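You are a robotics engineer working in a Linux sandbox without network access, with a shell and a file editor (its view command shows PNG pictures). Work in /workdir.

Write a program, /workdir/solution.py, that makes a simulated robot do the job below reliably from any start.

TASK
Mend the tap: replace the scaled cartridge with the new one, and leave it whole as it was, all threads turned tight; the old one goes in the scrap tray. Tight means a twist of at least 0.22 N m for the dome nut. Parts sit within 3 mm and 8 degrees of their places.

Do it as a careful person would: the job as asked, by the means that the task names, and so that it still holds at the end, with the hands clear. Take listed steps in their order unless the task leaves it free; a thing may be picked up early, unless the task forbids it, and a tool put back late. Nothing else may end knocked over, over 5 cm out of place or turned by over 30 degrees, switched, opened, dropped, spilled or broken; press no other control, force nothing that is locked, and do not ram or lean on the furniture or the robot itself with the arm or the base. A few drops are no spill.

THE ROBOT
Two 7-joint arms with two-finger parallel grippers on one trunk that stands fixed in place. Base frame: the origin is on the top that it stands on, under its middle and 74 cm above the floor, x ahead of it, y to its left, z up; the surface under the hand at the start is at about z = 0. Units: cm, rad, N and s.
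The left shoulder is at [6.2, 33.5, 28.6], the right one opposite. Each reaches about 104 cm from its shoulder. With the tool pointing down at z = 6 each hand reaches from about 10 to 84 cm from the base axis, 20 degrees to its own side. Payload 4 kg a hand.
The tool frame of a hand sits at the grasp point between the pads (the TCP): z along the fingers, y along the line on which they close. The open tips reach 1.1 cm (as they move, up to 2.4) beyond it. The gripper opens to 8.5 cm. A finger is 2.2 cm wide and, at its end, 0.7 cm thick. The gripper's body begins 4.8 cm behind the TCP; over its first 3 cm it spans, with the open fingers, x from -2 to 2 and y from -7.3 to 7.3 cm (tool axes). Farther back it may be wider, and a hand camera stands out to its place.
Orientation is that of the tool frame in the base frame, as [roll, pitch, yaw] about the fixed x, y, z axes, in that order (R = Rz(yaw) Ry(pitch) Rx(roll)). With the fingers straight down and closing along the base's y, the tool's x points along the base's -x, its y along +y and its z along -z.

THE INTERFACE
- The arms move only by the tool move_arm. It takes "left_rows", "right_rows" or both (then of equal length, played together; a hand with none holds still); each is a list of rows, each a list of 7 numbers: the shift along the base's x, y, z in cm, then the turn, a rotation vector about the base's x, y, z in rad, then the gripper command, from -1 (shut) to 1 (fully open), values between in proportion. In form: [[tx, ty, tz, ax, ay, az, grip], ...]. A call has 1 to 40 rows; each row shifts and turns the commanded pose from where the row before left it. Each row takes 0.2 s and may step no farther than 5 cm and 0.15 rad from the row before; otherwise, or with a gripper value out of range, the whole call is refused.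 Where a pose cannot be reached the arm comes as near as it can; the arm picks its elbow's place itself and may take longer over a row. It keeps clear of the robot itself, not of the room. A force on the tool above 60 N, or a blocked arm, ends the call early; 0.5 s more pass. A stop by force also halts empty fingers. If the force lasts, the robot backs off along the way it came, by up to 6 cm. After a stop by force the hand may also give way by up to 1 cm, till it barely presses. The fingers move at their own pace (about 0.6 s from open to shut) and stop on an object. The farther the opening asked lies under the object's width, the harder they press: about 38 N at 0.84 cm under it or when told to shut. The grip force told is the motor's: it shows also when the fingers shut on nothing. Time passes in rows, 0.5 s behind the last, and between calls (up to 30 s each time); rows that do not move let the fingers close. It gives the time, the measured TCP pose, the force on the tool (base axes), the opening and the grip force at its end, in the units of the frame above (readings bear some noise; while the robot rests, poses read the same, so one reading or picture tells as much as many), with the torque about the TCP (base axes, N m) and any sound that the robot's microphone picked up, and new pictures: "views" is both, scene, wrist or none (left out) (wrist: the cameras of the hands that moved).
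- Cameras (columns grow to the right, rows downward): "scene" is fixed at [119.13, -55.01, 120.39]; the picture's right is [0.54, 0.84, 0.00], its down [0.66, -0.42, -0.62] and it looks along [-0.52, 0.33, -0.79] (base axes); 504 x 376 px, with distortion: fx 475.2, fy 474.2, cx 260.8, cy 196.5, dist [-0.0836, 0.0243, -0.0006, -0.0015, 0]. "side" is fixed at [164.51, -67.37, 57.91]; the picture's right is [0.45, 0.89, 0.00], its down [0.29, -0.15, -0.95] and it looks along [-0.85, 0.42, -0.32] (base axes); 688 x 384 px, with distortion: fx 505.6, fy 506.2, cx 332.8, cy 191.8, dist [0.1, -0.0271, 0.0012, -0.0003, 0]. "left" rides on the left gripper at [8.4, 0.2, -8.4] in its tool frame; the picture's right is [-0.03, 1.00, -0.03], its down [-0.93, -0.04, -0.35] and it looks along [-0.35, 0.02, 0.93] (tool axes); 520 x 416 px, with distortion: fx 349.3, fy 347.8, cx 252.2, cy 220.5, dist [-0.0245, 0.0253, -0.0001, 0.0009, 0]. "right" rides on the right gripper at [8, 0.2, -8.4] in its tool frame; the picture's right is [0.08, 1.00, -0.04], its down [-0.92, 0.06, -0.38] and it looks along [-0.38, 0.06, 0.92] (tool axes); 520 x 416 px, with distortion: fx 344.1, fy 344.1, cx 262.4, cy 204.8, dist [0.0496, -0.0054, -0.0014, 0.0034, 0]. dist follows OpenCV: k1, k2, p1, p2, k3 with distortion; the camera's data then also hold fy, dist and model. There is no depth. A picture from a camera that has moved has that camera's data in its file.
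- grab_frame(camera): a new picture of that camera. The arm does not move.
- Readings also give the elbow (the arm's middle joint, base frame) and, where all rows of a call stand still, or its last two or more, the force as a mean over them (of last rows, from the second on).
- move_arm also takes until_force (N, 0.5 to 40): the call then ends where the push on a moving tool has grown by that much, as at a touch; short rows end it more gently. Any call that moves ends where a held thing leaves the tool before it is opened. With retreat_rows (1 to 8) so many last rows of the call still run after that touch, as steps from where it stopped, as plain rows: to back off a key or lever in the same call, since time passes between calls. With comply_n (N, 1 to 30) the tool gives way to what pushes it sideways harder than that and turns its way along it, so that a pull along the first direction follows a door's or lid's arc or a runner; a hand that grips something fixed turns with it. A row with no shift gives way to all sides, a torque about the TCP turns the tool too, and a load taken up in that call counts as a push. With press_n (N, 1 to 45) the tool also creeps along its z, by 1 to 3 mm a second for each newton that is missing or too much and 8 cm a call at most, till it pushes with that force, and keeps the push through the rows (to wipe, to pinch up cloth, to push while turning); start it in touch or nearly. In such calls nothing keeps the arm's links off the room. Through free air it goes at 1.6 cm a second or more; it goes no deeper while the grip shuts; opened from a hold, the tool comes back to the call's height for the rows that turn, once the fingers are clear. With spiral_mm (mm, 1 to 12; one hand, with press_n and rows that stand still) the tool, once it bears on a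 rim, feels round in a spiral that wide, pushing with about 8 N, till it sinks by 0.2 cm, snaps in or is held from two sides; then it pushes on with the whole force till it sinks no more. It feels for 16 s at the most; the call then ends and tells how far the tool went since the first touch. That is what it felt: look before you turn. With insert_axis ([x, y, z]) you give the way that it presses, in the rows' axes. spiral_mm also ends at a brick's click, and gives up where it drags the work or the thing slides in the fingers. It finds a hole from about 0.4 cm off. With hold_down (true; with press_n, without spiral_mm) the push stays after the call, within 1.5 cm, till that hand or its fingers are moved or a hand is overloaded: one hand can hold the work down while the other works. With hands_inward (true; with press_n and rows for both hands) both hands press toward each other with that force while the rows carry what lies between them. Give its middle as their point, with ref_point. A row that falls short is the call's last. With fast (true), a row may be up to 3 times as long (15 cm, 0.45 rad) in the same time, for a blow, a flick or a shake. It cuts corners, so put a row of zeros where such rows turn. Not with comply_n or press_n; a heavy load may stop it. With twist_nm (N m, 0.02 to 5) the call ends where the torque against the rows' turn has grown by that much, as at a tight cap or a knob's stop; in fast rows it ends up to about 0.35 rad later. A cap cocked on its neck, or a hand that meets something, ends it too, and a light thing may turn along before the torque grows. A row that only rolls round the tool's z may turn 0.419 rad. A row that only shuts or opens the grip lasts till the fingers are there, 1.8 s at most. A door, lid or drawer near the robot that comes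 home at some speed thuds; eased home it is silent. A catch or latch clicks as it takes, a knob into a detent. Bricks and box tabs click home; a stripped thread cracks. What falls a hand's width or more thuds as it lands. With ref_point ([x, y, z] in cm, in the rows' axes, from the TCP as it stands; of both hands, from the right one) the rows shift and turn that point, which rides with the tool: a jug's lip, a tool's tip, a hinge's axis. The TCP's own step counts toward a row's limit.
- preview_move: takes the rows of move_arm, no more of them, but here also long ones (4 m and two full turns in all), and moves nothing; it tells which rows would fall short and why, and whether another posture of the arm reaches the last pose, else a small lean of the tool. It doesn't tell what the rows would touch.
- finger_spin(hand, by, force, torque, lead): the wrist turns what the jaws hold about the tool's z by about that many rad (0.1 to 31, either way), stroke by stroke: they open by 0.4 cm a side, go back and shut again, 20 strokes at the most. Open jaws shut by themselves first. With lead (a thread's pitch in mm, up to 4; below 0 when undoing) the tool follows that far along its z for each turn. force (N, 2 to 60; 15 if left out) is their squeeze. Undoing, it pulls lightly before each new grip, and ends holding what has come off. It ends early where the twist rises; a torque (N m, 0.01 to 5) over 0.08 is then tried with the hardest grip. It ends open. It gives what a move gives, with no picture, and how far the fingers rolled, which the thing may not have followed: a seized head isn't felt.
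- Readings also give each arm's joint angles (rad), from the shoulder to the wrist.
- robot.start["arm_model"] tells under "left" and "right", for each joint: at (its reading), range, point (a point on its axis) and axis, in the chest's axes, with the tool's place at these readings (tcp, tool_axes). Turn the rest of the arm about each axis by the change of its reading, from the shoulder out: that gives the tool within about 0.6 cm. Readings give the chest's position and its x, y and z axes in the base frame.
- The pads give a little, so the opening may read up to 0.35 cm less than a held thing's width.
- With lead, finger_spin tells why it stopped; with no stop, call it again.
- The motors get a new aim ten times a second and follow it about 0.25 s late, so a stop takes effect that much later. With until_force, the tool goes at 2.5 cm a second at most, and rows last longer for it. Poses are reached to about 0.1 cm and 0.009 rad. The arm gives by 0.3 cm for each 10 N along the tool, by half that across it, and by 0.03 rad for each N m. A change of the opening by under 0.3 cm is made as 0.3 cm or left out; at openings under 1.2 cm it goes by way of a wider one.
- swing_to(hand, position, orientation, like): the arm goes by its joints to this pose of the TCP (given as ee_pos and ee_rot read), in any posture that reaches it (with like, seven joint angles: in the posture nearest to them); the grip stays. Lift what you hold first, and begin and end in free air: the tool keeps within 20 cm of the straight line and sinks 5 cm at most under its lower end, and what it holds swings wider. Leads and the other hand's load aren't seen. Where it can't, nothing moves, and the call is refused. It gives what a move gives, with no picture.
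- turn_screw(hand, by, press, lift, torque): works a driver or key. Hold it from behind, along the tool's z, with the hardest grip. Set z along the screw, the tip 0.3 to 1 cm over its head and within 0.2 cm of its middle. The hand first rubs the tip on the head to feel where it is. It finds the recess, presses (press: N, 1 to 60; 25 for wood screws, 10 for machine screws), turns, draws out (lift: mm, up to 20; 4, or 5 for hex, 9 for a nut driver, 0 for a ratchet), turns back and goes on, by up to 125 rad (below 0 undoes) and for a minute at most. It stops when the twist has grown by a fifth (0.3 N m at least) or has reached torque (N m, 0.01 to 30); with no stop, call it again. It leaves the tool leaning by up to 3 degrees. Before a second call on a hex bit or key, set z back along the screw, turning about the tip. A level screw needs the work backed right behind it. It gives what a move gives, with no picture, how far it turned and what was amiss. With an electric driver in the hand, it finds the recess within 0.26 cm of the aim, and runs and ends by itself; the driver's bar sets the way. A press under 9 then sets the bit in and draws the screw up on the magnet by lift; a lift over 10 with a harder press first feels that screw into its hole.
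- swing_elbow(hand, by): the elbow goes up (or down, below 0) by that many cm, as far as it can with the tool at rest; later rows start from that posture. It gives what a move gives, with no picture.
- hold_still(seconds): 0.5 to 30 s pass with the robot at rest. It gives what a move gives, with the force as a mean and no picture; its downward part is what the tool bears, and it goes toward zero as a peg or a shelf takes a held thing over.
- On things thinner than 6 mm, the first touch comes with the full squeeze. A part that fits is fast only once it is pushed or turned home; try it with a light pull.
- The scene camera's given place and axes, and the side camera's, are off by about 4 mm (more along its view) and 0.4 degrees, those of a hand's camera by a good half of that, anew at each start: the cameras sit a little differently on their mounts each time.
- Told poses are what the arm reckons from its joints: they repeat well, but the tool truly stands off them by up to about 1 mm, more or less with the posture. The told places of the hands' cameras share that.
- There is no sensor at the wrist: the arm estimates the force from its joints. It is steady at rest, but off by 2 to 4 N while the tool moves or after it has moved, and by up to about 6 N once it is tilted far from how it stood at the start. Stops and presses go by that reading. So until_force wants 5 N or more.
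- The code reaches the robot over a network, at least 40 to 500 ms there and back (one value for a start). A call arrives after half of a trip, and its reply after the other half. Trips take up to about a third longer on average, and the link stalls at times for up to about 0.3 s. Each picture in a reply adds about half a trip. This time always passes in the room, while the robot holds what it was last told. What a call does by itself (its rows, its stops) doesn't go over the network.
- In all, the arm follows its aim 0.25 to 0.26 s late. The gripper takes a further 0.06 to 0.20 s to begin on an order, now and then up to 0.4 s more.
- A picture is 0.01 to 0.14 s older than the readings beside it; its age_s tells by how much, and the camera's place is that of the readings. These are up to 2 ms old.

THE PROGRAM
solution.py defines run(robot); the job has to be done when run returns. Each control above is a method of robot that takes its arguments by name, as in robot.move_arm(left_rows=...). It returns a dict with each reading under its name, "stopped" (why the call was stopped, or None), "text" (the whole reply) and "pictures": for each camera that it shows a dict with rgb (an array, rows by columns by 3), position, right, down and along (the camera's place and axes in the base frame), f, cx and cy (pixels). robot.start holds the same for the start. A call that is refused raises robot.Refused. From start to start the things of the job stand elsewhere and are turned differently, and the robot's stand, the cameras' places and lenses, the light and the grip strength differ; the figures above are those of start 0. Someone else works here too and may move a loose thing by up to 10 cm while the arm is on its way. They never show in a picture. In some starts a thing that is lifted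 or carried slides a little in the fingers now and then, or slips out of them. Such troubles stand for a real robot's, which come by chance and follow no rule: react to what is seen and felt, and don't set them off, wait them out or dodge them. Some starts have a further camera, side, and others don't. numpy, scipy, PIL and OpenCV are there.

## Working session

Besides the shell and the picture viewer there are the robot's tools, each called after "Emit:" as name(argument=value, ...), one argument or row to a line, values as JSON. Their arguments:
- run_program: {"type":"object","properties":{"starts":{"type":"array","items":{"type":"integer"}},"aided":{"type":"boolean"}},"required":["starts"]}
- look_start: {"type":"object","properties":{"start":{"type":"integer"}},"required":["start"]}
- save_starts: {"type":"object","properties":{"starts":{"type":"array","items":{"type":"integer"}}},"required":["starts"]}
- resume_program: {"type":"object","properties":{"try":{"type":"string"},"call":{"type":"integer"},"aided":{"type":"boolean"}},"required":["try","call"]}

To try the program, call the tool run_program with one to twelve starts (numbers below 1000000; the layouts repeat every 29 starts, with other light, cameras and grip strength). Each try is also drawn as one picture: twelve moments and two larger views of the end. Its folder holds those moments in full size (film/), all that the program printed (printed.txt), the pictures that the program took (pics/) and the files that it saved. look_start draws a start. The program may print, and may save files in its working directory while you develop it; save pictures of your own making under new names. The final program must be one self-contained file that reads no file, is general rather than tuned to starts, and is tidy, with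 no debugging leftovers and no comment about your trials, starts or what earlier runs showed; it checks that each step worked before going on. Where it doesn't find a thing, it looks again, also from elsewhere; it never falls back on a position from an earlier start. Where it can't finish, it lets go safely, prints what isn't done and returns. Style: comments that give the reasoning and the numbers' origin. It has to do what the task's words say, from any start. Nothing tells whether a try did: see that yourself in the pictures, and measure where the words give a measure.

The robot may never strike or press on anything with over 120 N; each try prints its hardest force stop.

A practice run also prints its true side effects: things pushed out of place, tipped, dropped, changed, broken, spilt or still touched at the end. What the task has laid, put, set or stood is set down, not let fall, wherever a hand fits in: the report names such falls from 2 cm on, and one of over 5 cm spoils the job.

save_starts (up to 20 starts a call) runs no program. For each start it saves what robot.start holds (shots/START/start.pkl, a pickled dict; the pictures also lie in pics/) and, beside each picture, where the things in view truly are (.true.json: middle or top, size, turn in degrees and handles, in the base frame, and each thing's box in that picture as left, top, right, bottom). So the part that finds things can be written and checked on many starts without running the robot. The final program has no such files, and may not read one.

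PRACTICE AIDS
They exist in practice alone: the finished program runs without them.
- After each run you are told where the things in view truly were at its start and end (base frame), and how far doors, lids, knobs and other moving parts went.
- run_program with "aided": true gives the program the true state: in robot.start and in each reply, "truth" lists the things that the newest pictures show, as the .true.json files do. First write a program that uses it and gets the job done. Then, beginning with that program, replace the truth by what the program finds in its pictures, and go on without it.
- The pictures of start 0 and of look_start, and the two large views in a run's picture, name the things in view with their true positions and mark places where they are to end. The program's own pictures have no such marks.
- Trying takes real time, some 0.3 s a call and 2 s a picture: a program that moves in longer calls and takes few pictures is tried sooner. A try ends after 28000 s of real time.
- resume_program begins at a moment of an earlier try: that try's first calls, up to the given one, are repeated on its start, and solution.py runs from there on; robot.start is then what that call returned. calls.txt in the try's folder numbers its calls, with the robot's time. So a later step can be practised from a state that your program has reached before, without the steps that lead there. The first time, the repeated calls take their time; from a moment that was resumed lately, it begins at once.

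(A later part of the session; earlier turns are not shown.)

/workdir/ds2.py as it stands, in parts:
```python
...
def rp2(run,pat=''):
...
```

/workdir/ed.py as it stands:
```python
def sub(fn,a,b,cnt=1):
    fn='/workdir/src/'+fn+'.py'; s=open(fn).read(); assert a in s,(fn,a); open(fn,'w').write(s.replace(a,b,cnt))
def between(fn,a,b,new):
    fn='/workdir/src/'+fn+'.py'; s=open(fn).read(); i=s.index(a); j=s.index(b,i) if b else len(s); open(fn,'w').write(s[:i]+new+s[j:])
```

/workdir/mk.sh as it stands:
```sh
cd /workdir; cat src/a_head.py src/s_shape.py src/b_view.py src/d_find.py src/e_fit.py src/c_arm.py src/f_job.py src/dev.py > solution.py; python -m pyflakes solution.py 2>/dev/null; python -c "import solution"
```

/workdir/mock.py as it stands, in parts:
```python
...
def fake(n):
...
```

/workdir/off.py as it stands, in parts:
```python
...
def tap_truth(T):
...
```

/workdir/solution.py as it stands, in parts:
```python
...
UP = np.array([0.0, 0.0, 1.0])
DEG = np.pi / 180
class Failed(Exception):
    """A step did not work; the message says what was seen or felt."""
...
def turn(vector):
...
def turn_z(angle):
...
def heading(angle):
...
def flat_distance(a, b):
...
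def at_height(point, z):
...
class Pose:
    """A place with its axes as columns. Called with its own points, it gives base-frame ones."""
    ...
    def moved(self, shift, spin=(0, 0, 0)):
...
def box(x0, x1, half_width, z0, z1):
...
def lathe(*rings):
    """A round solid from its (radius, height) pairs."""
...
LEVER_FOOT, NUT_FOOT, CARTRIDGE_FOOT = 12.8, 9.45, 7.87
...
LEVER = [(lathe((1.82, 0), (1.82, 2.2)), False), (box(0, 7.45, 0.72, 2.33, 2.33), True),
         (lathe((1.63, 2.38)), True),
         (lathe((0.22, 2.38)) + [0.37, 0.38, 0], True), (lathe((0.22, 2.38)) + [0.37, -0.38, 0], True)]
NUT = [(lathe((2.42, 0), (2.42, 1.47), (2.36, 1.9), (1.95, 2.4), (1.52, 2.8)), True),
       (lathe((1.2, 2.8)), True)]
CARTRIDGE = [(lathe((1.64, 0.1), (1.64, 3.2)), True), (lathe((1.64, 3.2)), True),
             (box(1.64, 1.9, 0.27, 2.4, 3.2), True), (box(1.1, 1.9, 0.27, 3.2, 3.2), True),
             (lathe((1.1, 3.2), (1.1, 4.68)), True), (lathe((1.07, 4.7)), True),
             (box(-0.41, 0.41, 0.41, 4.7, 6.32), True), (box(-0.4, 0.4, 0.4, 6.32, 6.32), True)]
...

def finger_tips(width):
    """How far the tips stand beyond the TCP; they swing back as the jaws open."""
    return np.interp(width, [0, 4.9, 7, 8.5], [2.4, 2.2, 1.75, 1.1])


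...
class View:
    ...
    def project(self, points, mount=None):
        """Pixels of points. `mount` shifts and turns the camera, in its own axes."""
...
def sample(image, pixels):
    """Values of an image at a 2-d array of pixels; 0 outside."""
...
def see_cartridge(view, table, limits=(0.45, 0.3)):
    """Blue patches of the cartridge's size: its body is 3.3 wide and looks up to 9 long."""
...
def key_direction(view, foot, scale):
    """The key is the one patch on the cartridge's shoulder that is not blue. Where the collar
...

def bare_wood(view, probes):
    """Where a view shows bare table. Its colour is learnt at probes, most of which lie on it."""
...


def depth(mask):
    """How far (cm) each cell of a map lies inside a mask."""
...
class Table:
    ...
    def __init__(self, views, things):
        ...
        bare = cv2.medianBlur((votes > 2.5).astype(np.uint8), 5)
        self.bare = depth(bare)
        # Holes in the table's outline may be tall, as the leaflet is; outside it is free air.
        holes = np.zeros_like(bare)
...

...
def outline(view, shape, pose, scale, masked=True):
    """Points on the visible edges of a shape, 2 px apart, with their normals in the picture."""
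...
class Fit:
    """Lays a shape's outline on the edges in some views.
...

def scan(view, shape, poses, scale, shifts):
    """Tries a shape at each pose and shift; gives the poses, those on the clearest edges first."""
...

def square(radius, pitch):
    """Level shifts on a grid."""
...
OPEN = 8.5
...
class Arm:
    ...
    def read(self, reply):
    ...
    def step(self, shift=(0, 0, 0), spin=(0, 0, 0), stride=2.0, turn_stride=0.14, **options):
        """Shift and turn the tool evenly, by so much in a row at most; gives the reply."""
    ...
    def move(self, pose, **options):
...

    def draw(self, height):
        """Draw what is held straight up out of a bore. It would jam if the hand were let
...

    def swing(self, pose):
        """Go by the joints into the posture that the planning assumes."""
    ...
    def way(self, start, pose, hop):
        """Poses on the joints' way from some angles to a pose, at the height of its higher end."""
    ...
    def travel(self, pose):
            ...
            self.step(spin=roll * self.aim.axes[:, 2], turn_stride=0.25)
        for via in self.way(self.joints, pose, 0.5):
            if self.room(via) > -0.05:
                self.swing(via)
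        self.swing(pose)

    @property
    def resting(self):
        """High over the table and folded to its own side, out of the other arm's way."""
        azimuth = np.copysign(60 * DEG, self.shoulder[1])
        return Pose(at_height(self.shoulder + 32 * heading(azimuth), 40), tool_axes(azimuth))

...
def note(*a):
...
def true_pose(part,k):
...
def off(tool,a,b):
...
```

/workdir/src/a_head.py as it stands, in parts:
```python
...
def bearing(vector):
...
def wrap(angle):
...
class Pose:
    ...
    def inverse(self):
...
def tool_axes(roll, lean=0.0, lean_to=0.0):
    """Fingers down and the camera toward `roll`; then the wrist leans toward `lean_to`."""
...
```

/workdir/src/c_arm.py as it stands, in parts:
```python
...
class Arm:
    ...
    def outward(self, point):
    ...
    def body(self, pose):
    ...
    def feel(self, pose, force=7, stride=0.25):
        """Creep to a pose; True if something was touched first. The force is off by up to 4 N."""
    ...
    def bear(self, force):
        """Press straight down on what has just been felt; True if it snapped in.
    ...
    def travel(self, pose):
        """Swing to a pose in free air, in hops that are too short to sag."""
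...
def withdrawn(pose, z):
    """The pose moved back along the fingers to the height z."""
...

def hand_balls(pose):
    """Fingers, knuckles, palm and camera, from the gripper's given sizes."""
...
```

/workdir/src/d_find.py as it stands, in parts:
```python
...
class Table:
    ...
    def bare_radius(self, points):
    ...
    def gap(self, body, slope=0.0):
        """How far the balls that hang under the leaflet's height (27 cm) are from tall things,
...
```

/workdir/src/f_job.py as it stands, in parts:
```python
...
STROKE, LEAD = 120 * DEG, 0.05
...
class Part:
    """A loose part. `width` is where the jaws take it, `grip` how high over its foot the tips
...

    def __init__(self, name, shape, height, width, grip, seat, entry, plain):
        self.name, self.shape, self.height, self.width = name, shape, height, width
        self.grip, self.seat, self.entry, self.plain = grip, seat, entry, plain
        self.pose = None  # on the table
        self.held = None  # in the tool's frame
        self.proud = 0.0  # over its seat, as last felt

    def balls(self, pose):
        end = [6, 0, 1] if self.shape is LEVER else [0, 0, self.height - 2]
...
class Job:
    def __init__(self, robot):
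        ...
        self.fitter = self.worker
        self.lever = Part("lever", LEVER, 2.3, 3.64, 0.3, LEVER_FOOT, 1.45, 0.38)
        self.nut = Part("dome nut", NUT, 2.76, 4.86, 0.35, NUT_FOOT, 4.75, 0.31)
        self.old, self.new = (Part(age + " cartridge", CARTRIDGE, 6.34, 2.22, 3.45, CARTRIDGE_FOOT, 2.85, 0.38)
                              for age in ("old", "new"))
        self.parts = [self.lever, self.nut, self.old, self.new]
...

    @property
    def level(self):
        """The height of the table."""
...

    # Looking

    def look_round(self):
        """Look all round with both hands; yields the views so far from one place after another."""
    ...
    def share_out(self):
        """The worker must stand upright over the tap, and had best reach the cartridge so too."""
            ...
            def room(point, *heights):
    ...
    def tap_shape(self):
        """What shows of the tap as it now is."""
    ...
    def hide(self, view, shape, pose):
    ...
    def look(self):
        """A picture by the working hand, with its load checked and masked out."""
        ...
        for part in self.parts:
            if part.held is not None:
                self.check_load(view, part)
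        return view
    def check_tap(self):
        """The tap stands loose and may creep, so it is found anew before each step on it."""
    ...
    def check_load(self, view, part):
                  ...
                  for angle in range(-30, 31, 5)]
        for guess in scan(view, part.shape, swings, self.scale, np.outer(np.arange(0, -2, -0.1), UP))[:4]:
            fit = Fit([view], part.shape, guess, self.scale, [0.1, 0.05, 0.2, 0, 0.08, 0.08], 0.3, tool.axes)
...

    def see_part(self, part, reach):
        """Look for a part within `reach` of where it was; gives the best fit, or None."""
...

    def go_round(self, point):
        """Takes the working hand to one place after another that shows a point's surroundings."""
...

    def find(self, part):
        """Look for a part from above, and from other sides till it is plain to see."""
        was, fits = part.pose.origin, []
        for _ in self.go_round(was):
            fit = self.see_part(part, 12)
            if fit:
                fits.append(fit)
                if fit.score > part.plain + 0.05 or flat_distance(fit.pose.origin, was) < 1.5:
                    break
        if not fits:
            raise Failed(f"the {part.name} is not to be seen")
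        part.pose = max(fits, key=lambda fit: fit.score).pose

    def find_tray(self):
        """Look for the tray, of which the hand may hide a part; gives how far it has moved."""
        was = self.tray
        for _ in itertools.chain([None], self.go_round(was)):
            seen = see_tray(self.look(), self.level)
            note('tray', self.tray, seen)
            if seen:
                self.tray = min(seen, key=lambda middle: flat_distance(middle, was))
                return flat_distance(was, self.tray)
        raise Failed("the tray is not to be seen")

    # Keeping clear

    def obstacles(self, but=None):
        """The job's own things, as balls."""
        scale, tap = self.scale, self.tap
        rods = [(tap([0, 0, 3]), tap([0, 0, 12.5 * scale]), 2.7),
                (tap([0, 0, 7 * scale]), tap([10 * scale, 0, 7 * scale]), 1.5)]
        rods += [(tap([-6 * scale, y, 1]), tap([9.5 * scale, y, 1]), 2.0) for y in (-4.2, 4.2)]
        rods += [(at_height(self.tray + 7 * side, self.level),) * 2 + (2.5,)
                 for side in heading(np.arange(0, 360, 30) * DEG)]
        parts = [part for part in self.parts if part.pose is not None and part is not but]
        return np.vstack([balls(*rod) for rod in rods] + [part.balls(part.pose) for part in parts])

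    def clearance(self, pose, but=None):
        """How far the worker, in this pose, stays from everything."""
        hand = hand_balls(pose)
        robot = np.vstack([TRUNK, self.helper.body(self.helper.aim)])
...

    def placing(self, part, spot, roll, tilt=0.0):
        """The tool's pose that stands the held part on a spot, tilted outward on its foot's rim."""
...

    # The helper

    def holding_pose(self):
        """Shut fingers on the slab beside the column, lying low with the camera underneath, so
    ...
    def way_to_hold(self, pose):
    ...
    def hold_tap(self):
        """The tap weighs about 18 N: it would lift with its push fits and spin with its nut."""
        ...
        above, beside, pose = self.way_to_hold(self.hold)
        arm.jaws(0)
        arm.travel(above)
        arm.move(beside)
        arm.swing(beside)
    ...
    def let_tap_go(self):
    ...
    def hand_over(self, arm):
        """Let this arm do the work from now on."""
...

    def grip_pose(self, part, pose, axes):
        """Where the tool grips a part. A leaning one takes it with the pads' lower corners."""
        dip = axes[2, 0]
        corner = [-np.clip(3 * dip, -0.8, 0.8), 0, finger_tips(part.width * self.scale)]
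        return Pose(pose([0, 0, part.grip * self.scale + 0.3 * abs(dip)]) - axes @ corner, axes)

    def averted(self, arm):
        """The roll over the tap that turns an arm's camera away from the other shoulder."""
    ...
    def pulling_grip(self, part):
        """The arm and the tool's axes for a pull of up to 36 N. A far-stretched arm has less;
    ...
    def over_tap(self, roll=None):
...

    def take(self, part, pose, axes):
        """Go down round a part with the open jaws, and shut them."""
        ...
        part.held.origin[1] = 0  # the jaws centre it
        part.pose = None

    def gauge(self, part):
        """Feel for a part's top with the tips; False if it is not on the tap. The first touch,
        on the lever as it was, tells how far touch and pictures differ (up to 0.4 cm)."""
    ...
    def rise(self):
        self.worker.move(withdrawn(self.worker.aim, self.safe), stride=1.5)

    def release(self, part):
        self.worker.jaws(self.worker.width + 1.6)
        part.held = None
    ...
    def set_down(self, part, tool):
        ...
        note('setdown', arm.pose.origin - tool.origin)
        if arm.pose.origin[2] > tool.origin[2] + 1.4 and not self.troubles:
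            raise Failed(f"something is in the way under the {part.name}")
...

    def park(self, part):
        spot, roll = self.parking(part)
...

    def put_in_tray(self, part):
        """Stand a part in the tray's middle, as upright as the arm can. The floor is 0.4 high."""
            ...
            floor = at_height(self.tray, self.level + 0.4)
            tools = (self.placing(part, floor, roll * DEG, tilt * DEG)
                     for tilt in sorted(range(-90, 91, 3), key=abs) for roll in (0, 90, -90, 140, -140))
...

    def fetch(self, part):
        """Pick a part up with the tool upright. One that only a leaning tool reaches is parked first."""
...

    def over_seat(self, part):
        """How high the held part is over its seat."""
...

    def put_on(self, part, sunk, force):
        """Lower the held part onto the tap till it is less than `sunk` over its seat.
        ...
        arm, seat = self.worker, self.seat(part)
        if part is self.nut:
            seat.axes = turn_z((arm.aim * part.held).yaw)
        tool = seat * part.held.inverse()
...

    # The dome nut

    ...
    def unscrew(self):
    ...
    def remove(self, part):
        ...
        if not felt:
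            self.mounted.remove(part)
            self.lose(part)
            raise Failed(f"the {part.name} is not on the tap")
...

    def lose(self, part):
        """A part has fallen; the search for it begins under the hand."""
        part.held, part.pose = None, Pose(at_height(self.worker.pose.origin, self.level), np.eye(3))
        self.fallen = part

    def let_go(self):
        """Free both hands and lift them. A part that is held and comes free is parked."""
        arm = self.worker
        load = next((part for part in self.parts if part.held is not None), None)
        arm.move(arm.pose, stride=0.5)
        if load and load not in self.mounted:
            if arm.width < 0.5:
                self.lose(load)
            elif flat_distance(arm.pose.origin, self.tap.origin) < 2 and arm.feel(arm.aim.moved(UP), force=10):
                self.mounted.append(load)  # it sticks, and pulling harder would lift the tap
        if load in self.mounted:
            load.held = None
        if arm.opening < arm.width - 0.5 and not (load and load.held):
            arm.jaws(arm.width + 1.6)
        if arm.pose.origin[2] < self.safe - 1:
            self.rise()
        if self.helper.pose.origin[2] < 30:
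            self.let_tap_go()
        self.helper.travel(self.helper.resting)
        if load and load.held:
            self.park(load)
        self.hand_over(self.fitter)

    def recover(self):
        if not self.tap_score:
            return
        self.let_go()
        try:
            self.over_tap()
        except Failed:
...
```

View /workdir/v/a.png

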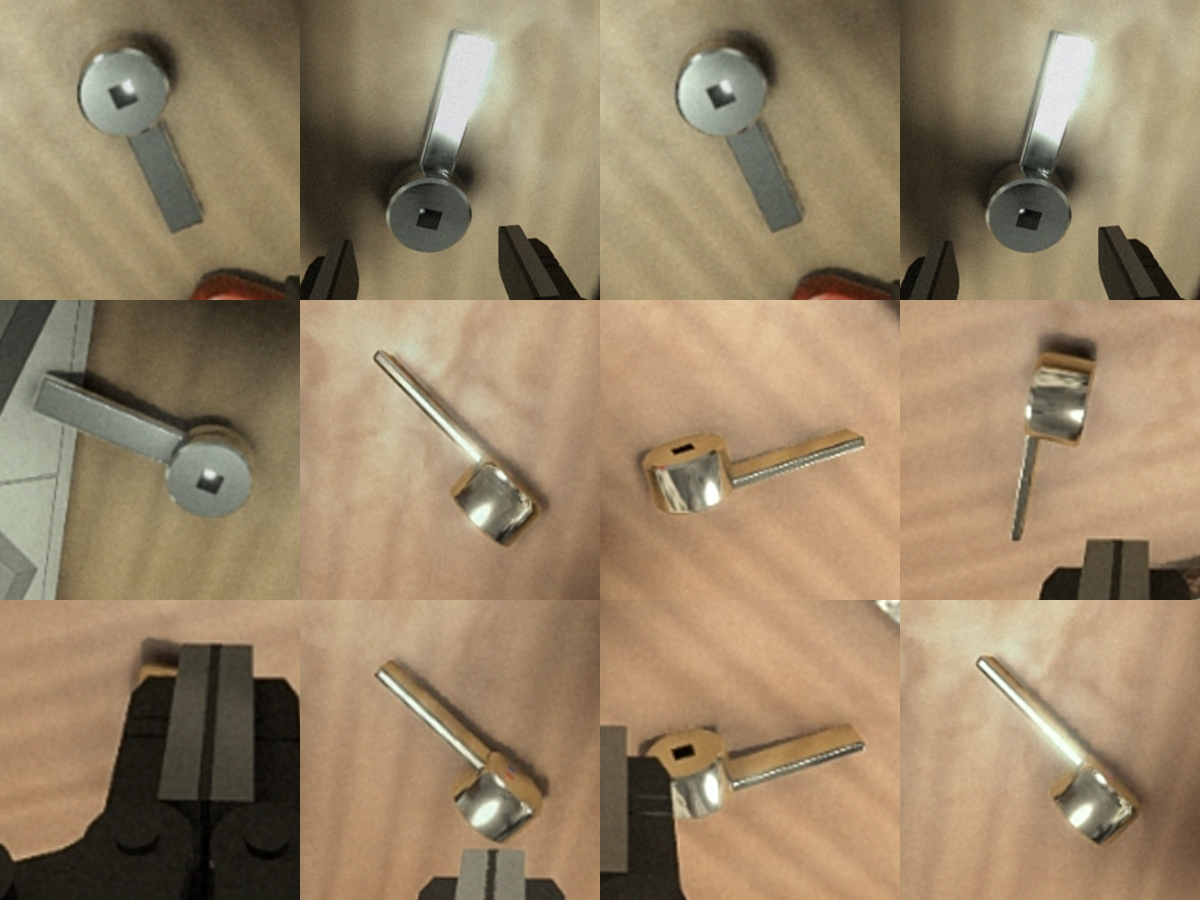

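```bash
cd /workdir && rm -rf src_v3 && cp -r src src_v3 && python - <<'E'
from ed import *
# ---- arm
between('c_arm','    def draw(self, height):','    def swing(self','''    def draw(self, height, axis, keyed):
        """Draw what is held straight up out of a bore. It would jam if the hand were let spring
        aside and tilt under the load, so each small step takes that back. Twisting it to and fro
        about `axis` halves the pull; up to the height `keyed` its key leaves little play for that."""
        start, tare, twist = self.pose, self.force, 0.0
        for count in range(40):
            risen = self.pose.origin[2] - start.origin[2]
            if risen > height:
                return
            tilt = Rotation.from_matrix(turn_z(twist) @ start.axes @ self.pose.axes.T).as_rotvec()
            more = (-1) ** count * (8 if risen > keyed else 1.5) * DEG - twist
            # An aim more than 2.3 cm ahead (41 N) would count as a blocked arm.
            up = min(0.3, 2.3 - (self.aim.origin[2] - self.pose.origin[2]))
            aside = (self.force - tare) / 30 + np.cross(more * UP, self.pose.origin - axis)
            self.step(at_height(aside, up), at_height(0.7 * tilt, more), stride=0.2, turn_stride=0.05)
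            twist += more
            note('draw', self.pose.origin[2] - start.origin[2], (self.force - tare).round())
        raise Failed(f"the {self.side} hand's pull does not free it")

    def jaws(self, opening):
        self.opening = float(np.clip(opening, 0, OPEN))
        self.step()

    def grip(self, width):
        """Shut the jaws, which now and then are slow; False if they end at another width."""
        self.jaws(0)
        if self.width > width + 0.15:
            self.step()
        return abs(self.width - width) < 0.4

''')
between('c_arm','        for via in self.way(self.joints, pose, 0.5):','    @property\n    def resting','''        for via in self.way(self.joints, pose, 0.5):
            if self.room(via) > -0.05:
                with contextlib.suppress(self.robot.Refused):  # too near the other arm
                    self.swing(via)
        try:
            self.swing(pose)
        except self.robot.Refused:
            self.move(pose, turn_stride=0.07)

''')
# ---- scan over several views
between('e_fit','def scan(','def square','''def scan(views, shape, poses, scale, shifts):
    """Tries a shape at each pose and shift; gives the poses, those on the clearest edges first."""
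    found = []
    for pose in poses:
        edges, shown = np.zeros((2, len(shifts)))
        for view in views:
            points, normals = (part[::2] for part in outline(view, shape, pose, scale, masked=False))
            if len(points) >= 10:
                pixels = view.project(pose(points * scale) + shifts[:, None])
                across = sum(sample(slope, pixels) * part[:, None] for slope, part in zip(view.slopes, normals.T))
                strength = (cv2.blur(across, (4, 1)) ** 2).sum(axis=2)
                seen = sample(view.clear, pixels)
                edges += (seen * strength / (strength + 20.0 ** 2)).sum(axis=1)
                shown += seen.sum(axis=1)
        # A shape that is mostly hidden must not win on the little that shows.
        scores = edges / (shown + 25 * len(views))
        if scores.any():
            found.append((scores.max(), pose.moved(shifts[scores.argmax()])))
    return [pose for _, pose in sorted(found, key=lambda item: -item[0])]


''')
s=open('src/f_job.py').read().replace('scan(view, ','scan([view], '); open('src/f_job.py','w').write(s)
sub('d_find','        self.bare = depth(bare)\n','        self.bare = depth(bare) - depth(1 - bare)\n')
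sub('d_find','def bare_wood(','''def busy_places(views, spots, count):
    """The spots with the most edges round them, no two of them close together."""
    total = seen = 0
    for view in views:
        slope = sum(np.linalg.norm(slope, axis=2) for slope in view.slopes)
        clear = cv2.erode(view.clear, np.ones((9, 9)))
        pixels = view.project(spots + 1.5 * UP)[None]
        total = total + sample(cv2.blur((slope > 30) * clear, (31, 31)), pixels)[0]
        seen = seen + sample(clear, pixels)[0]
    busy, places = total / (seen + 1), []
    for _ in range(min(count, len(spots))):
        places.append(spots[busy.argmax()])
        busy[flat_distance(spots, places[-1]) < 2.9] = -1
    return places


def bare_wood(''')
sub('s_shape','\n\n\ndef finger_tips','''

# How else each part comes to rest after a fall: its axes then, and what shows of it.
ON_BACK, ON_SIDE = turn([np.pi, 0, 0]), turn([np.pi / 2, 0, 0])
LEVER_UNDERSIDE = [(box(0, 7.45, 0.72, 1.85, 1.85), True), LEVER[0], (lathe((1.76, 0)), True),
                   (box(-0.42, 0.42, 0.42, 0, 0), True)]
LEVER_PROFILE = [(box(0, 7.45, 0.68, 1.85, 2.33), True), (lathe((1.8, 0.05), (1.8, 2.25)), True)]
# On its side the lever rolls on till its tip, 8 degrees down, meets the table.
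LEVER_RESTS = [(ON_BACK, LEVER_UNDERSIDE)] + [(turn([0, 8 * DEG, 0]) @ side, LEVER_PROFILE)
                                              for side in (ON_SIDE, ON_SIDE.T)]
NUT_RESTS = [(ON_BACK, [NUT[0], (lathe((2.42, 0)), True), (lathe((2.1, 0)), True)]), (ON_SIDE, NUT[:1])]
CARTRIDGE_RESTS = [(ON_SIDE, [(lathe((0.5, 4.7), (0.5, 6.32)), True), CARTRIDGE[4], CARTRIDGE[0]])]


def standing(shape, scale, spot, axes):
    """The pose in which a shape, turned so, touches the level of a spot with its foot over it."""
    return Pose(spot - scale * min((piece @ axes[2]).min() for piece, _ in shape) * UP, axes)


def finger_tips''')
# ---- job
sub('f_job','''shape, height, width, grip, seat, entry, plain):
        self.name, self.shape, self.height, self.width = name, shape, height, width
''','''shape, rests, height, width, grip, seat, entry, plain):
        self.name, self.shape, self.height, self.width = name, shape, height, width
        self.rests = [(np.eye(3), shape)] + rests
''')
sub('f_job','''        self.proud = 0.0  # over its seat, as last felt
''','''        self.proud = 0.0  # over its seat, as last felt
        self.astray = False  # since it fell, till it is seen upright on the table
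''')
sub('f_job','"lever", LEVER, ','"lever", LEVER, LEVER_RESTS, ')
sub('f_job','"dome nut", NUT, ','"dome nut", NUT, NUT_RESTS, ')
sub('f_job','''(Part(age + " cartridge", CARTRIDGE, 6.34, 2.22, 3.45, CARTRIDGE_FOOT, 2.85, 0.38)
                              for age in ("old", "new"))''','''(
            Part(age + " cartridge", CARTRIDGE, CARTRIDGE_RESTS, 6.34, 2.22, 3.45, CARTRIDGE_FOOT, 2.85, 0.38)
            for age in ("old", "new"))''')
between('f_job','    def see_part(self, part, reach):','    def go_round','''    def hide_others(self, view, part):
        self.hide(view, self.tap_shape(), self.tap)
        view.hide(at_height(self.tray, self.level) + lathe((8.5, 1.0)))
        for other in self.parts:
            if other is not part and other.pose is not None:
                self.hide(view, other.shape, other.pose)

    def match(self, views, part, places, axes, shape, slack):
        """Fits of a part that rests in one way within 2 cm of any of some places."""
        def poses(yaws):
            return [standing(shape, self.scale, place, turn_z(yaw * DEG) @ axes) for place in places for yaw in yaws]

        if abs(axes[2, 2]) < 0.5:
            guesses = scan(views, shape, poses(range(0, 360, 9)), self.scale, square(2.2, 0.22))[:3]
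        else:
            # The round pieces look the same however the part is turned, so they give the place first.
            rounds = [(piece, crisp) for piece, crisp in shape if len(piece) > 8 and abs(piece[:, 1].mean()) < 0.1]
            guesses = []
            for place in scan(views, rounds, poses([0]), self.scale, square(2, 0.16))[:3]:
                yaws = np.arange(0, 360, 6) * DEG if part is self.lever else [0]
                if part is self.new:
                    place = Fit(views, rounds, place, self.scale, [0.3, 0.3], 0.3).pose
                    yaws = [key_direction(views[0], place.origin, self.scale)]
                turned = [place.moved(0, yaw * UP) for yaw in yaws]
                guesses += scan(views, shape, turned, self.scale, square(0.6, 0.12))[:2]
        return [Fit(views, shape, pose, self.scale, slack, 0.3) for pose in guesses]

    def see_part(self, part, reach):
        """Look for an upright part within `reach` of where it was; gives the best fit, or None."""
        view, was = self.look(), at_height(part.pose.origin, self.level)
        self.hide_others(view, part)
        if part is self.new:
            places = [at_height(place, self.level) for place in see_cartridge(view, self.level, (0.3, 0.15))
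                      if flat_distance(place, was) < reach + 3]
        else:
            places = was + square(reach, 4)
        fits = [fit for fit in self.match([view], part, places, *part.rests[0], [0.3, 0.3, 0, 0, 0, 0.1])
                if len(outline(view, part.shape, fit.pose, self.scale)[0])
                > 0.7 * len(outline(view, part.shape, fit.pose, self.scale, masked=False)[0])]
        best = max(fits, key=lambda fit: fit.score, default=None)
        note('see', part.name, reach, best and best.score, best and best.pose.origin, 'err', best and off(Pose([0, 0, 0], np.eye(3)), true_pose(part, self.scale), best.pose))
        return best if best and best.score > 0.75 * part.plain else None

    def see_astray(self, views, part, places):
        """The best fit of a part in any rest near some places; it may also lean on something."""
        fits = [self.match(views, part, places, *rest, [0.3, 0.3, 0.1, 0.1, 0.1, 0.1]) for rest in part.rests]
        note('astray', part.name, [round(max([f.score for f in x] + [0]), 2) for x in fits])
        return max(itertools.chain(*fits), key=lambda fit: fit.score, default=None)

''')
E
sh mk.sh; cat > t9.py <<'E'
# offline: search for fallen parts on logged 3-view sets
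from ds2 import *
import solution as M, time
M.note=lambda *a:print('   ',*a)
class R: start=load(0)
def job(run,d):
    j=M.Job(R); T=d['TT']; j.tap,j.scale=tap_truth(T); j.tap=M.Pose(M.at_height(j.tap.origin,d['level']),j.tap.axes); j.scale=d['k']; j.tray=np.array(T['scrap tray']['centre']); return j
if __name__=='__main__':
  for run,i,name in(('028_start9',57,'tap lever'),('028_start9',60,'tap lever'),('028_start12',47,'tap lever'),('028_start12',50,'tap lever')):
    D=[d for d in rp2(run,'see_part') if i<=int(d['tag'][:3])<i+3]; j=job(run,D[0]); j.mounted=[j.new,j.nut]; part=j.lever
    V=[d['v'] for d in D]; t=D[-1]['TT'][name]; t0=time.time()
    for v in V: j.hide_others(v,part)
    spots=M.at_height(D[0]['pos'],j.level)+M.square(24,1); P=M.busy_places(V,spots,8)
    print(run,i,t['centre'],t['yaw'],t['tilt'],[round(float(M.flat_distance(p,np.array(t['centre'])))) for p in P])
    hub=np.array(t['centre'])-2.9*M.heading(t['yaw']*DEG)
    f=j.see_astray(V,part,[M.at_height(hub+[.7,-.5,0],j.level)]); print(f.score,f.pose.origin.round(1),f.pose.yaw/DEG,f.pose.tilt/DEG,time.time()-t0)
E
python t9.py
```

```text
028_start9 57 [47.7, -5.9, 2.2] -103.0 166 [23, 22, 22, 22, 1, 2, 4, 29]
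    astray lever [np.float64(0.23), np.float64(0.4), np.float64(0.24), np.float64(0.18)]
0.4004397894023287 [48.2 -3.1  2.4] -100.67181926904468 168.40978085776055 2.410576343536377
028_start9 60 [47.7, -5.9, 2.2] -103.0 166 [0, 3, 3, 28, 33, 19, 11, 6]
    astray lever [np.float64(0.25), np.float64(0.43), np.float64(0.31), np.float64(0.3)]
0.4333242932317387 [48.2 -3.   2.2] -107.10183975110179 175.84248807842505 2.167668342590332
028_start12 47 [20.2, -14.8, 0.9] -29.0 90 [2, 29, 24, 25, 3, 19, 20, 5]
    astray lever [np.float64(0.28), np.float64(0.22), np.float64(0.5), np.float64(0.31)]
0.5048347910814075 [ 18.3 -12.5   1.2] -28.400714532660736 90.52145070531996 2.3997817039489746
028_start12 50 [20.2, -14.8, 0.9] -29.0 90 [3, 4, 23, 1, 29, 26, 29, 20]
    astray lever [np.float64(0.39), np.float64(0.41), np.float64(0.55), np.float64(0.45)]
0.5545790244880299 [ 18.3 -12.5   1.3] -26.807693332958813 93.06254605399948 2.1557071208953857
```

```bash
cd /workdir && python - <<'E'
from ed import *
between('f_job','    def find(self, part):','    def find_tray','''    def find(self, part):
        """Look for a part from above, and from other sides till it is plain to see."""
        was, fits = part.pose.origin, []
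        for _ in () if part.astray else self.go_round(was):
            fit = self.see_part(part, 12)
            if fit:
                fits.append(fit)
                if fit.score > part.plain + 0.05 or flat_distance(fit.pose.origin, was) < 1.5:
                    break
        part.pose = max(fits, key=lambda fit: fit.score).pose if fits else self.search(part)
        part.astray = part.pose.tilt > 7 * DEG or part.pose.origin[2] > self.level + 0.3

    def search(self, part):
        """The pose of a part that has fallen: on the table, in the tray or on the slab.
        Three views at a time tell how it lies, and three from right above must confirm that."""
        def three_views(posts):
            return [self.look() for _ in itertools.islice(posts, 3)]

        self.worker.jaws(OPEN)
        was = at_height(part.pose.origin, self.level)
        spots = was + square(26, 1)
        tray = at_height(self.tray, self.level + 0.4)
        slab = self.tap(self.scale * np.array(list(itertools.product((-5, -1, 2, 5.5, 9), (-3.5, 0, 3.5), [2.9]))))
        for middle, places in ((was, None), (tray, tray + square(4, 4)), (self.tap.origin, slab),
                               (was + 12 * heading(bearing(was - self.tap.origin)), None)):
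            views = three_views(self.go_round(middle))
            if places is None:
                for view in views:
                    self.hide_others(view, part)
                places = busy_places(views, spots[self.table.bare_radius(spots) > -4], 10)
            guess = self.see_astray(views, part, places)
            if guess and guess.score > 0.2:
                spot = at_height(guess.pose.origin, places[0][2])
                fit = self.see_astray(three_views(self.go_round(spot)), part, [spot])
                note('search', part.name, guess.score, guess.pose.origin, fit and (round(fit.score, 2), fit.pose.origin.round(1), round(fit.pose.yaw / DEG), round(fit.pose.tilt / DEG)))
                if fit and fit.score > 0.8 * part.plain and flat_distance(fit.pose.origin, spot) < 2.5:
                    return fit.pose
        raise Failed(f"the {part.name} is not to be seen")

''')
between('f_job','    def placing(self','    # The helper','''    def placing(self, part, spot, roll, rest=np.eye(3), tilt=0.0):
        """The tool's pose that sets the held part on a spot, in some rest or tilted outward."""
        out, back = self.worker.outward(spot), part.held.inverse()
        axes = turn(tilt * heading(out + np.pi / 2)) @ turn_z(out + roll - bearing(rest @ back.axes[:, 0])) @ rest
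        return standing(part.shape, self.scale, spot, axes) * back

    def parking(self, part, rest):
        """A spot and a roll to set the held part down: on bare table, clear of all, near the tap."""
        arm, found = self.worker, []
        lane = np.vstack([hand_balls(pose) for pose in self.way_to_hold(self.hold)[1:]])
        spots = at_height(self.tap.origin, self.level) + square(45, 2.5)
        for spot, bare in zip(spots, self.table.bare_radius(spots)):
            again = Pose(spot + 2 * UP, tool_axes(self.fitter.outward(spot)))
            if bare < 4 or self.fitter.room(again, withdrawn(again, self.safe)) < 0:
                continue
            # The upright tool reaches from 25 to 69 cm; the middle of that is best.
            awkward = max(abs(flat_distance(spot, self.fitter.shoulder) - 47) - 12, 0)
            for roll in np.array([0, 70, -70, 140, -140]) * DEG:
                pose = self.placing(part, spot, roll, rest)
                if arm.room(pose, self.lifted(pose)) > 0.03:
                    clear = min(self.clearance(pose), gap(part.balls(pose * part.held), lane) - 1, 6)
                    if clear > 0.5:
                        found.append((4 * clear + 3 * min(bare, 10) - awkward - abs(roll)
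                                      - 0.3 * flat_distance(spot, self.tap.origin), pose, spot, roll))
        if not found:
            raise Failed(f"there is no free place for the {part.name}")

        def merit_with_way(item):
            way = arm.way(arm.joints, self.lifted(item[1]), 0.2) + [self.lifted(item[1])]
            return item[0] + 4 * min(3, *map(self.clearance, way))

        _, _, spot, roll = max(sorted(found, key=lambda item: -item[0])[:150], key=merit_with_way)
        note('parking', part.name, spot, roll, self.table.bare_radius(spot))
        return spot, roll

''')
sub('f_job','''    # Looking

''','''    def lifted(self, pose):
        """A pose at the safe height: drawn back along the fingers till they are clear, then raised."""
        clear = withdrawn(pose, min(pose.origin[2] + 7, self.safe))
        return Pose(at_height(clear.origin, self.safe), pose.axes)

    # Looking

''')
between('f_job','    def grip_pose(self','    def averted','''    def grip_pose(self, part, pose, axes):
        """Where the tool grips an upright part."""
        return pinch(pose([0, 0, part.grip * self.scale]), axes, part.width * self.scale)

''')
sub('c_arm','def hand_balls(','''def pinch(point, axes, width):
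    """The pose in which the tips end at a point; a leaning tool has its pads' lower corners there."""
    dip = axes[2, 0]
    return Pose(point + 0.3 * abs(dip) * UP - axes @ [-np.clip(3 * dip, -0.8, 0.8), 0, finger_tips(width)], axes)


def hand_balls(''')
between('f_job','    def take(self','    def gauge','''    def take(self, part, pose, tool, width=None):
        """Go down round a part with the open jaws, and shut them."""
        arm = self.worker
        arm.move(self.poised(part, tool, 0.6), stride=1.0)
        if arm.feel(tool) and arm.feel(tool) and arm.pose.origin[2] > tool.origin[2] + 0.4:
            raise Failed(f"the fingers meet something beside the {part.name}")
        if not arm.grip((width or part.width) * self.scale):
            raise Failed(f"the jaws shut to {arm.width:.1f} cm, which is not the {part.name}")
        part.held = arm.pose.inverse() * pose
        part.held.origin[1] = (tool.inverse() * pose).origin[1]  # the jaws centre it
        part.pose = None

''')
sub('f_job','self.worker.move(withdrawn(self.worker.aim, self.safe), stride=1.5)','''arm, top = self.worker, self.lifted(self.worker.aim)
        if flat_distance(top.origin, arm.aim.origin) > 0.2:
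            arm.move(withdrawn(arm.aim, min(arm.aim.origin[2] + 7, self.safe)), stride=1.5)
        arm.move(top, stride=1.5)''')
sub('f_job','self.worker.jaws(self.worker.width + 1.6)','self.worker.jaws(self.worker.width + 1.3)')
sub('f_job',"+ 1.4 and not self.troubles:","+ 1.4 and not self.troubles and not part.astray:")
between('f_job','    def park(self','    def put_in_tray','''    def park(self, part, rest=None):
        """Set the held part aside; one that is astray stays as it lay, unless a rest is given."""
        if rest is None:
            rest = (self.worker.pose * part.held).axes if part.astray else np.eye(3)
        spot, roll = self.parking(part, rest)
        self.worker.travel(self.lifted(self.placing(part, spot, roll, rest)))
        self.look()
        self.set_down(part, self.placing(part, spot, roll, rest))
        self.hand_over(self.fitter)

''')
sub('f_job','self.placing(part, floor, roll * DEG, tilt * DEG)','self.placing(part, floor, roll * DEG, tilt=tilt * DEG)')
sub('f_job','''            if part.held is not None:
                self.check_load''','''            if part.held is not None and not part.astray:
                self.check_load''')
between('f_job','    def fetch(self','    def over_seat','''    def astray_grips(self, part):
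        """Grips for a part as it lies: (tool, width, turn toward upright when it is set down).
        A tool that leans by 45 degrees one way at first, and then the other, gives a quarter turn."""
        pose, scale = part.pose, self.scale
        floor = pose.origin[2] - standing(part.shape, scale, np.zeros(3), pose.axes).origin[2]
        flat, headward = part.height < part.width, bearing(pose.axes[:, 2])
        if pose.tilt < 45 * DEG:
            for roll, lean in itertools.product(range(0, 360, 180 if part is self.lever else 15), (0, 20, -20)):
                roll = pose.yaw + roll * DEG
                yield self.grip_pose(part, pose, tool_axes(roll, lean * DEG, roll)), part.width, np.zeros(3)
        elif flat and pose.tilt < 135 * DEG:
            # It is taken high up by its faces. Tipped past its balance, it settles on its foot.
            point = at_height(pose([0, 0, scale * part.height / 2]), floor + 0.57 * scale * part.width)
            for roll in headward + np.array([90, -90]) * DEG:
                yield (pinch(point, tool_axes(roll), scale * part.height), part.height,
                       48 * DEG * heading(headward - np.pi / 2))
        else:
            # Under a flat part, the tips leave room for the lever's arm; a cartridge is taken by its body.
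            along, low, width = (1.2, 0.8, part.width) if flat else (2.0, 0.4, 3.28)
            ways = np.arange(90, 450, 180 if part is self.lever else 30) * DEG + pose.yaw if flat else [headward]
            point = at_height(pose([0, 0, scale * along]), floor + low)
            for way, roll, lean in itertools.product(ways, (0, np.pi), np.array([45, 33, 0]) * DEG):
                yield (pinch(point, tool_axes(way + roll, lean, way), scale * width), width,
                       (lean + 47 * DEG if lean else 0) * heading(way - np.pi / 2))

    def retrieve(self, part):
        """Bring a part that is astray to a free place, turning it toward upright if there is room."""
        arm, found = self.worker, []
        for tool, width, spin in self.astray_grips(part):
            room = arm.room(tool, self.lifted(tool))
            if room > 0:
                clear = min(self.clearance(tool, part), self.clearance(self.lifted(tool), part), 2)
                found.append((clear + min(room, 0.3) + 1.5 * np.linalg.norm(spin), tool, width, spin))
        if not found:
            raise Failed(f"the {part.name} is out of reach")
        _, tool, width, spin = max(found, key=lambda item: item[0])
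        note('retrieve', part.name, _, 180 - tool.tilt / DEG, np.linalg.norm(spin) / DEG)
        rest = turn(spin) @ part.pose.axes
        arm.travel(self.lifted(tool))
        arm.jaws(width * self.scale + 1.6)
        if any(arm.feel(self.poised(part, tool, clear), force=12, stride=1.0) for clear in (4.0, 0.6)):
            raise Failed(f"the way to the {part.name} is not free")
        self.take(part, part.pose, tool, width)
        self.rise()
        self.park(part, rest)

    def fetch(self, part):
        """Pick a part up with the tool upright. One that only a leaning tool reaches is parked first."""
        arm = self.worker
        self.find(part)
        for count in range(10):
            if part.astray:
                self.retrieve(part)
                self.find(part)
                continue
            was, tool = part.pose, self.grip_pose(part, part.pose, self.picking_axes(part))
            arm.travel(self.lifted(tool))
            self.open_for(part)
            arm.move(self.poised(part, tool, 2.0), stride=1.5)
            # A last look from close by is the most exact, and shows if someone has moved the part.
            fit = self.see_part(part, 0)
            seen = part.pose = fit.pose if fit else was
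            turned = 0 if part is self.nut else wrap(part.pose.yaw - was.yaw)
            if fit is None or flat_distance(seen.origin, was.origin) > 1.5:
                part.astray = count > 1  # if it keeps missing, it may not be upright
                self.rise()
                self.find(part)
            elif tool.axes[2, 2] > -0.9999:
                self.take(part, seen, self.grip_pose(part, seen, tool.axes))
                self.rise()
                self.park(part)
            elif abs(turned) > 8 * DEG:
                self.rise()
            else:
                self.take(part, seen, self.grip_pose(part, seen, turn_z(turned) @ tool.axes))
                self.rise()
                return
        raise Failed(f"the {part.name} is not to be got hold of")

''')
between('f_job','    def put_on(self','    # The dome nut','''    def work_in(self, part, sunk, force):
        """Push the held part on, twisting it to and fro ever wider while it sticks; True once it has sunk."""
        arm, twist = self.worker, 0
        if self.over_seat(part) < sunk:
            return True
        for angle in (0, 4, -4, 11, -11, 0):
            arm.step(spin=(angle - twist) * DEG * UP, turn_stride=0.03)
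            arm.bear(force)
            twist = angle
            note('work_in', angle, self.over_seat(part))
            if self.over_seat(part) < sunk:
                break
        arm.move(Pose(arm.pose.origin, arm.aim.axes), stride=0.5)
        return self.over_seat(part) < sunk

    def put_on(self, part, sunk, force):
        """Lower the held part onto the tap till it is less than `sunk` over its seat."""
        arm, seat = self.worker, self.seat(part)
        if part is self.nut:
            seat.axes = turn_z((arm.aim * part.held).yaw)
        tool = seat * part.held.inverse()
        arm.move(tool.moved((part.entry * self.scale + 0.8) * UP), stride=1.0)
        for _ in range(2):  # brushing the rim ends a move too
            if self.over_seat(part) > sunk and not arm.feel(arm.aim.moved(-(self.over_seat(part) + 0.8) * UP)):
                raise Failed(f"the {part.name} misses the tap")
            note('put_on', part.name, self.over_seat(part))
        if not self.work_in(part, sunk, force):
            # It bears on the rim. Feeling round comes last, as it may drag the tap along.
            if not arm.step(press_n=force, spiral_mm=4, insert_axis=[0, 0, -1])["stopped"]:
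                # A push that was not cut short is still in the commanded pose.
                arm.aim = arm.pose.moved((arm.tare[2] - arm.force[2]) / 18 * UP)
                arm.move(arm.pose, stride=0.5)
            note('spiral', part.name, self.over_seat(part), (arm.pose.origin - tool.origin)[:2])
            if not self.work_in(part, sunk + 0.1, force):
                raise Failed(f"the {part.name} does not go on")
        part.proud = self.over_seat(part)

''')
sub('f_job','''        arm.jaws(0)
        if abs(arm.width - width) > 0.4:
            raise Failed(f"the jaws shut to {arm.width:.1f} cm, which is not the dome nut")''','''        if not arm.grip(width):
            raise Failed(f"the jaws shut to {arm.width:.1f} cm, which is not the dome nut")''')
between('f_job','''        if part is self.nut:
            self.hold_tap()''','        self.mounted.remove(part)\n        self.rise()','''        pose = self.seat(part).moved(part.proud * UP)
        if part is self.nut:
            self.hold_tap()
            self.open_for(part)
            self.over_tap(self.stroke_middle() - STROKE / 2)
            arm, axes = self.worker, self.worker.aim.axes
        else:
            arm, axes = self.pulling_grip(part)
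            self.hand_over(arm)
            arm.travel(self.lifted(self.grip_pose(part, pose, axes)))
            self.open_for(part)
            self.hold_tap()
            self.check_tap()
        pose = self.seat(part).moved(part.proud * UP)
        self.take(part, pose, self.grip_pose(part, pose, axes))
        free = at_height(arm.pose.origin, arm.pose.origin[2] + part.entry + 2.5 - part.proud)
        if part is self.nut:
            self.unscrew()
            arm.step(4 * UP, stride=0.5)
        else:
            if part is not self.lever:
                arm.draw(part.entry * self.scale - part.proud, self.tap.origin, 0.9 - part.proud)
            # The arm stretches by 2 cm before a fit of 36 N gives.
            arm.step(free - arm.aim.origin, stride=0.2)
            if arm.pose.origin[2] < free[2] - 0.5 or arm.width < part.width - 0.5:
                raise Failed(f"the {part.name} does not come off")
''')
between('f_job','    def lose(self','    def recover','''    def lose(self, part):
        """A part has fallen; the search for it begins under the hand."""
        part.held, part.pose = None, Pose(at_height(self.worker.pose.origin, self.level), np.eye(3))
        part.astray, self.fallen = True, part
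        if part in self.mounted:
            self.mounted.remove(part)

    def let_go(self):
        """Free both hands and lift them. A part that is held and comes free is parked."""
        arm = self.worker
        load = next((part for part in self.parts if part.held is not None), None)
        arm.move(arm.pose, stride=0.5)
        if load and arm.width < 1.8:
            self.lose(load)
        elif load:
            on_tap = flat_distance(arm.pose.origin, self.tap.origin) < 2 and self.over_seat(load) < load.entry
            # One that sticks is left there, since pulling harder would lift the tap.
            stays = on_tap and (load in self.mounted or arm.feel(arm.aim.moved(load.entry * UP), force=10))
            self.mounted = [part for part in self.mounted if part is not load] + [load] * bool(stays)
            if stays:
                load.held = None
        if arm.opening < arm.width - 0.5 and not (load and load.held):
            arm.jaws(arm.width + 1.6)
        if arm.pose.origin[2] < self.safe - 1:
            self.rise()
        if self.helper.pose.origin[2] < 30:
            self.let_tap_go()
        self.helper.travel(self.helper.resting)
        if load and load.held:
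            self.park(load)
            load.astray = True  # it may not have been upright to begin with
        self.hand_over(self.fitter)

''')
sub('f_job','''            self.mounted.remove(part)
            self.lose(part)''','''            self.lose(part)''')
sub('f_job','''                part.pose = None
            self.rise()
            if part.pose:
                self.find(part)''','''                part.pose, part.astray = None, False
            self.rise()
            if part.pose:
                self.find(part)
                # It must not lie where the hands work on the tap.
                if flat_distance(part.pose.origin, self.tap.origin) < 15 and part is not self.old:
                    self.fetch(part)
                    self.park(part)''')
s=open('src/f_job.py').read()
import re
s=re.sub(r'withdrawn\((tool|free|post), self\.safe\)',lambda m:m.group(0) if m.group(1)=='post' else 'self.lifted(%s)'%m.group(1),s); open('src/f_job.py','w').write(s)
E
sh mk.sh; grep -n 'withdrawn(' src/f_job.py
```

```text
56:        clear = withdrawn(pose, min(pose.origin[2] + 7, self.safe))
241:                arm.travel(withdrawn(post, self.safe))
326:            if bare < 4 or self.fitter.room(again, withdrawn(again, self.safe)) < 0:
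355:        working = np.vstack([TRUNK, worker.body(withdrawn(worker.aim, self.level + 13))])
460:        return withdrawn(tool, tool.origin[2] + (part.height - part.grip) * self.scale + clear)
511:            arm.move(withdrawn(arm.aim, min(arm.aim.origin[2] + 7, self.safe)), stride=1.5)
```

```bash
cd /workdir && python - <<'E'
from ed import *
sub('f_job','''        part.astray = part.pose.tilt > 7 * DEG or part.pose.origin[2] > self.level + 0.3
''','''        part.astray = (part.pose.tilt > 7 * DEG or part.pose.origin[2] > self.level + 1
                       or flat_distance(part.pose.origin, self.tray) < 7)
''')
E
sh mk.sh; cat > t10.py <<'E'
from mock import *
rng=np.random.default_rng(0)
for n in (0,5,9,12,19,21):
    out=[]; S.note=lambda *a: out.append(a)
    j=fake(n); j.share_out(); j.helper.travel(j.helper.resting); j.worker.travel(Pose(at_height(j.tap.origin,j.safe),tool_axes(j.averted(j.worker)))); j.hold=j.holding_pose(); arm=j.worker
    txt=f'{n}: '
    for part in (j.lever,j.nut,j.old):
        part.held=j.grip_pose(part,j.seat(part),tool_axes(j.tap.yaw)).inverse()*j.seat(part); spot,_=j.parking(part,np.eye(3))
        for ax,sh in part.rests[1:3]:
            t0=time.time()
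            part.pose=standing(sh,j.scale,spot,turn_z(rng.uniform(0,6.3))@ax)
            G=[(min(j.clearance(t,part),2)+1.5*np.linalg.norm(s),t,w,s) for t,w,s in j.astray_grips(part) if arm.room(t,j.lifted(t))>0]
            _,t,w,s=max(G,key=lambda x:x[0]); part.held=t.inverse()*part.pose; rest=turn(s)@part.pose.axes; part.pose=None
            def low(T): return '%.1f/%.1f'%(min(T(p)[:,2].min() for p in fingers(w*j.scale+1.3))-j.level,(hand_balls(T)[4:]@[0,0,1,-1]).min()-j.level)
            try: sp,r=j.parking(part,rest); T=j.placing(part,sp,r,rest); txt+=f'{part.name[:3]} {np.linalg.norm(s)/DEG:.0f}>t{(T*part.held).tilt/DEG:.0f} {low(t)} {low(T)} {time.time()-t0:.0f}s| '
            except Failed as e: txt+=str(e)
        part.held=None
    print(txt)
E
python t10.py
```

```text
0: lev 80>t100 0.6/5.8 0.5/0.5 3s| lev 48>t42 2.1/8.1 0.3/1.8 2s| dom 92>t88 1.0/1.2 1.2/5.2 2s| dom 48>t42 2.8/8.8 0.7/2.4 3s| old 0>t90 0.5/6.4 0.5/6.4 4s| 
5: lev 80>t100 0.6/5.8 0.5/0.5 3s| lev 48>t42 2.1/8.0 0.3/1.8 3s| dom 92>t88 1.0/1.2 1.2/5.2 2s| dom 48>t42 2.8/8.7 0.7/2.4 2s| old 80>t10 0.4/5.6 0.6/0.6 3s| 
9: lev 0>t180 0.7/6.6 0.9/6.7 4s| lev 48>t42 2.2/8.1 0.3/1.9 3s| dom 92>t88 1.0/1.2 1.3/5.2 2s| dom 48>t42 2.9/8.8 0.8/2.5 2s| old 0>t90 0.5/6.4 0.5/6.4 4s| 
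12: lev 80>t100 0.6/5.8 0.5/0.5 3s| lev 48>t42 2.1/8.1 0.3/1.8 2s| dom 80>t100 1.0/4.0 1.1/5.0 2s| dom 48>t42 2.8/8.8 0.7/2.4 2s| old 92>t2 0.4/0.9 0.6/4.7 2s| 
19: lev 92>t88 0.6/1.1 0.5/4.6 2s| lev 48>t42 2.1/8.0 0.3/1.8 3s| dom 92>t88 1.0/1.2 1.2/5.2 2s| dom 48>t42 2.8/8.7 0.7/2.4 3s| old 92>t2 0.4/0.9 0.6/4.7 2s| 
21: lev 92>t88 0.6/1.1 0.7/4.7 2s| lev 48>t42 2.3/8.2 0.4/1.9 2s| dom 92>t88 1.0/1.2 1.4/5.3 2s| dom 48>t42 3.0/9.0 0.9/2.6 2s| old 0>t90 0.5/6.4 0.5/6.4 3s| 
```

```bash
cd /workdir && python - <<'E'
from ed import *
sub('f_job','''                yield (pinch(point, tool_axes(way + roll, lean, way), scale * width), width,
                       (lean + 47 * DEG if lean else 0) * heading(way - np.pi / 2))''','''                back = (47 if roll else 57) * DEG  # less where the camera comes underneath
                yield (pinch(point, tool_axes(way + roll, lean, way), scale * width), width,
                       (lean > 0) * min(lean + back, np.pi / 2) * heading(way - np.pi / 2))''')
sub('f_job','''            for roll in np.array([0, 70, -70, 140, -140]) * DEG:
''','''            for rank, roll in enumerate(np.multiply(rolls, DEG)):
''')
sub('f_job','- awkward - abs(roll)\n','- awkward - 0.7 * rank\n')
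sub('f_job','''        lane = np.vstack([hand_balls(pose) for pose in self.way''','''        # A part that lies is best left crosswise, since the wrist leans farthest sideways.
        rolls = (90, -90, 55, -55, 125, -125) if part.astray else (0, 70, -70, 140, -140)
        lane = np.vstack([hand_balls(pose) for pose in self.way''')
E
sh mk.sh; python t10.py | cut -c1-200 | head -3
```

```text
0: lev 80>t100 0.6/5.8 0.5/0.5 3s| lev 48>t42 2.1/8.1 0.3/1.8 2s| dom 90>t90 1.0/5.1 1.2/1.5 3s| dom 48>t42 2.8/8.8 0.7/2.4 2s| old 0>t90 0.5/6.4 0.5/6.4 4s| 
5: lev 80>t100 0.6/5.8 0.5/0.5 3s| lev 48>t42 2.1/8.0 0.3/1.8 3s| dom 90>t90 1.0/1.2 1.2/5.3 2s| dom 48>t42 2.8/8.7 0.7/2.4 3s| old 0>t90 0.5/6.4 0.5/6.4 4s| 
9: lev 0>t180 0.7/6.6 0.9/6.7 4s| lev 48>t42 2.2/8.1 0.3/1.9 3s| dom 90>t90 1.0/1.2 1.3/5.4 2s| dom 48>t42 2.9/8.8 0.8/2.5 3s| old 0>t90 0.5/6.4 0.5/6.4 4s| 
```

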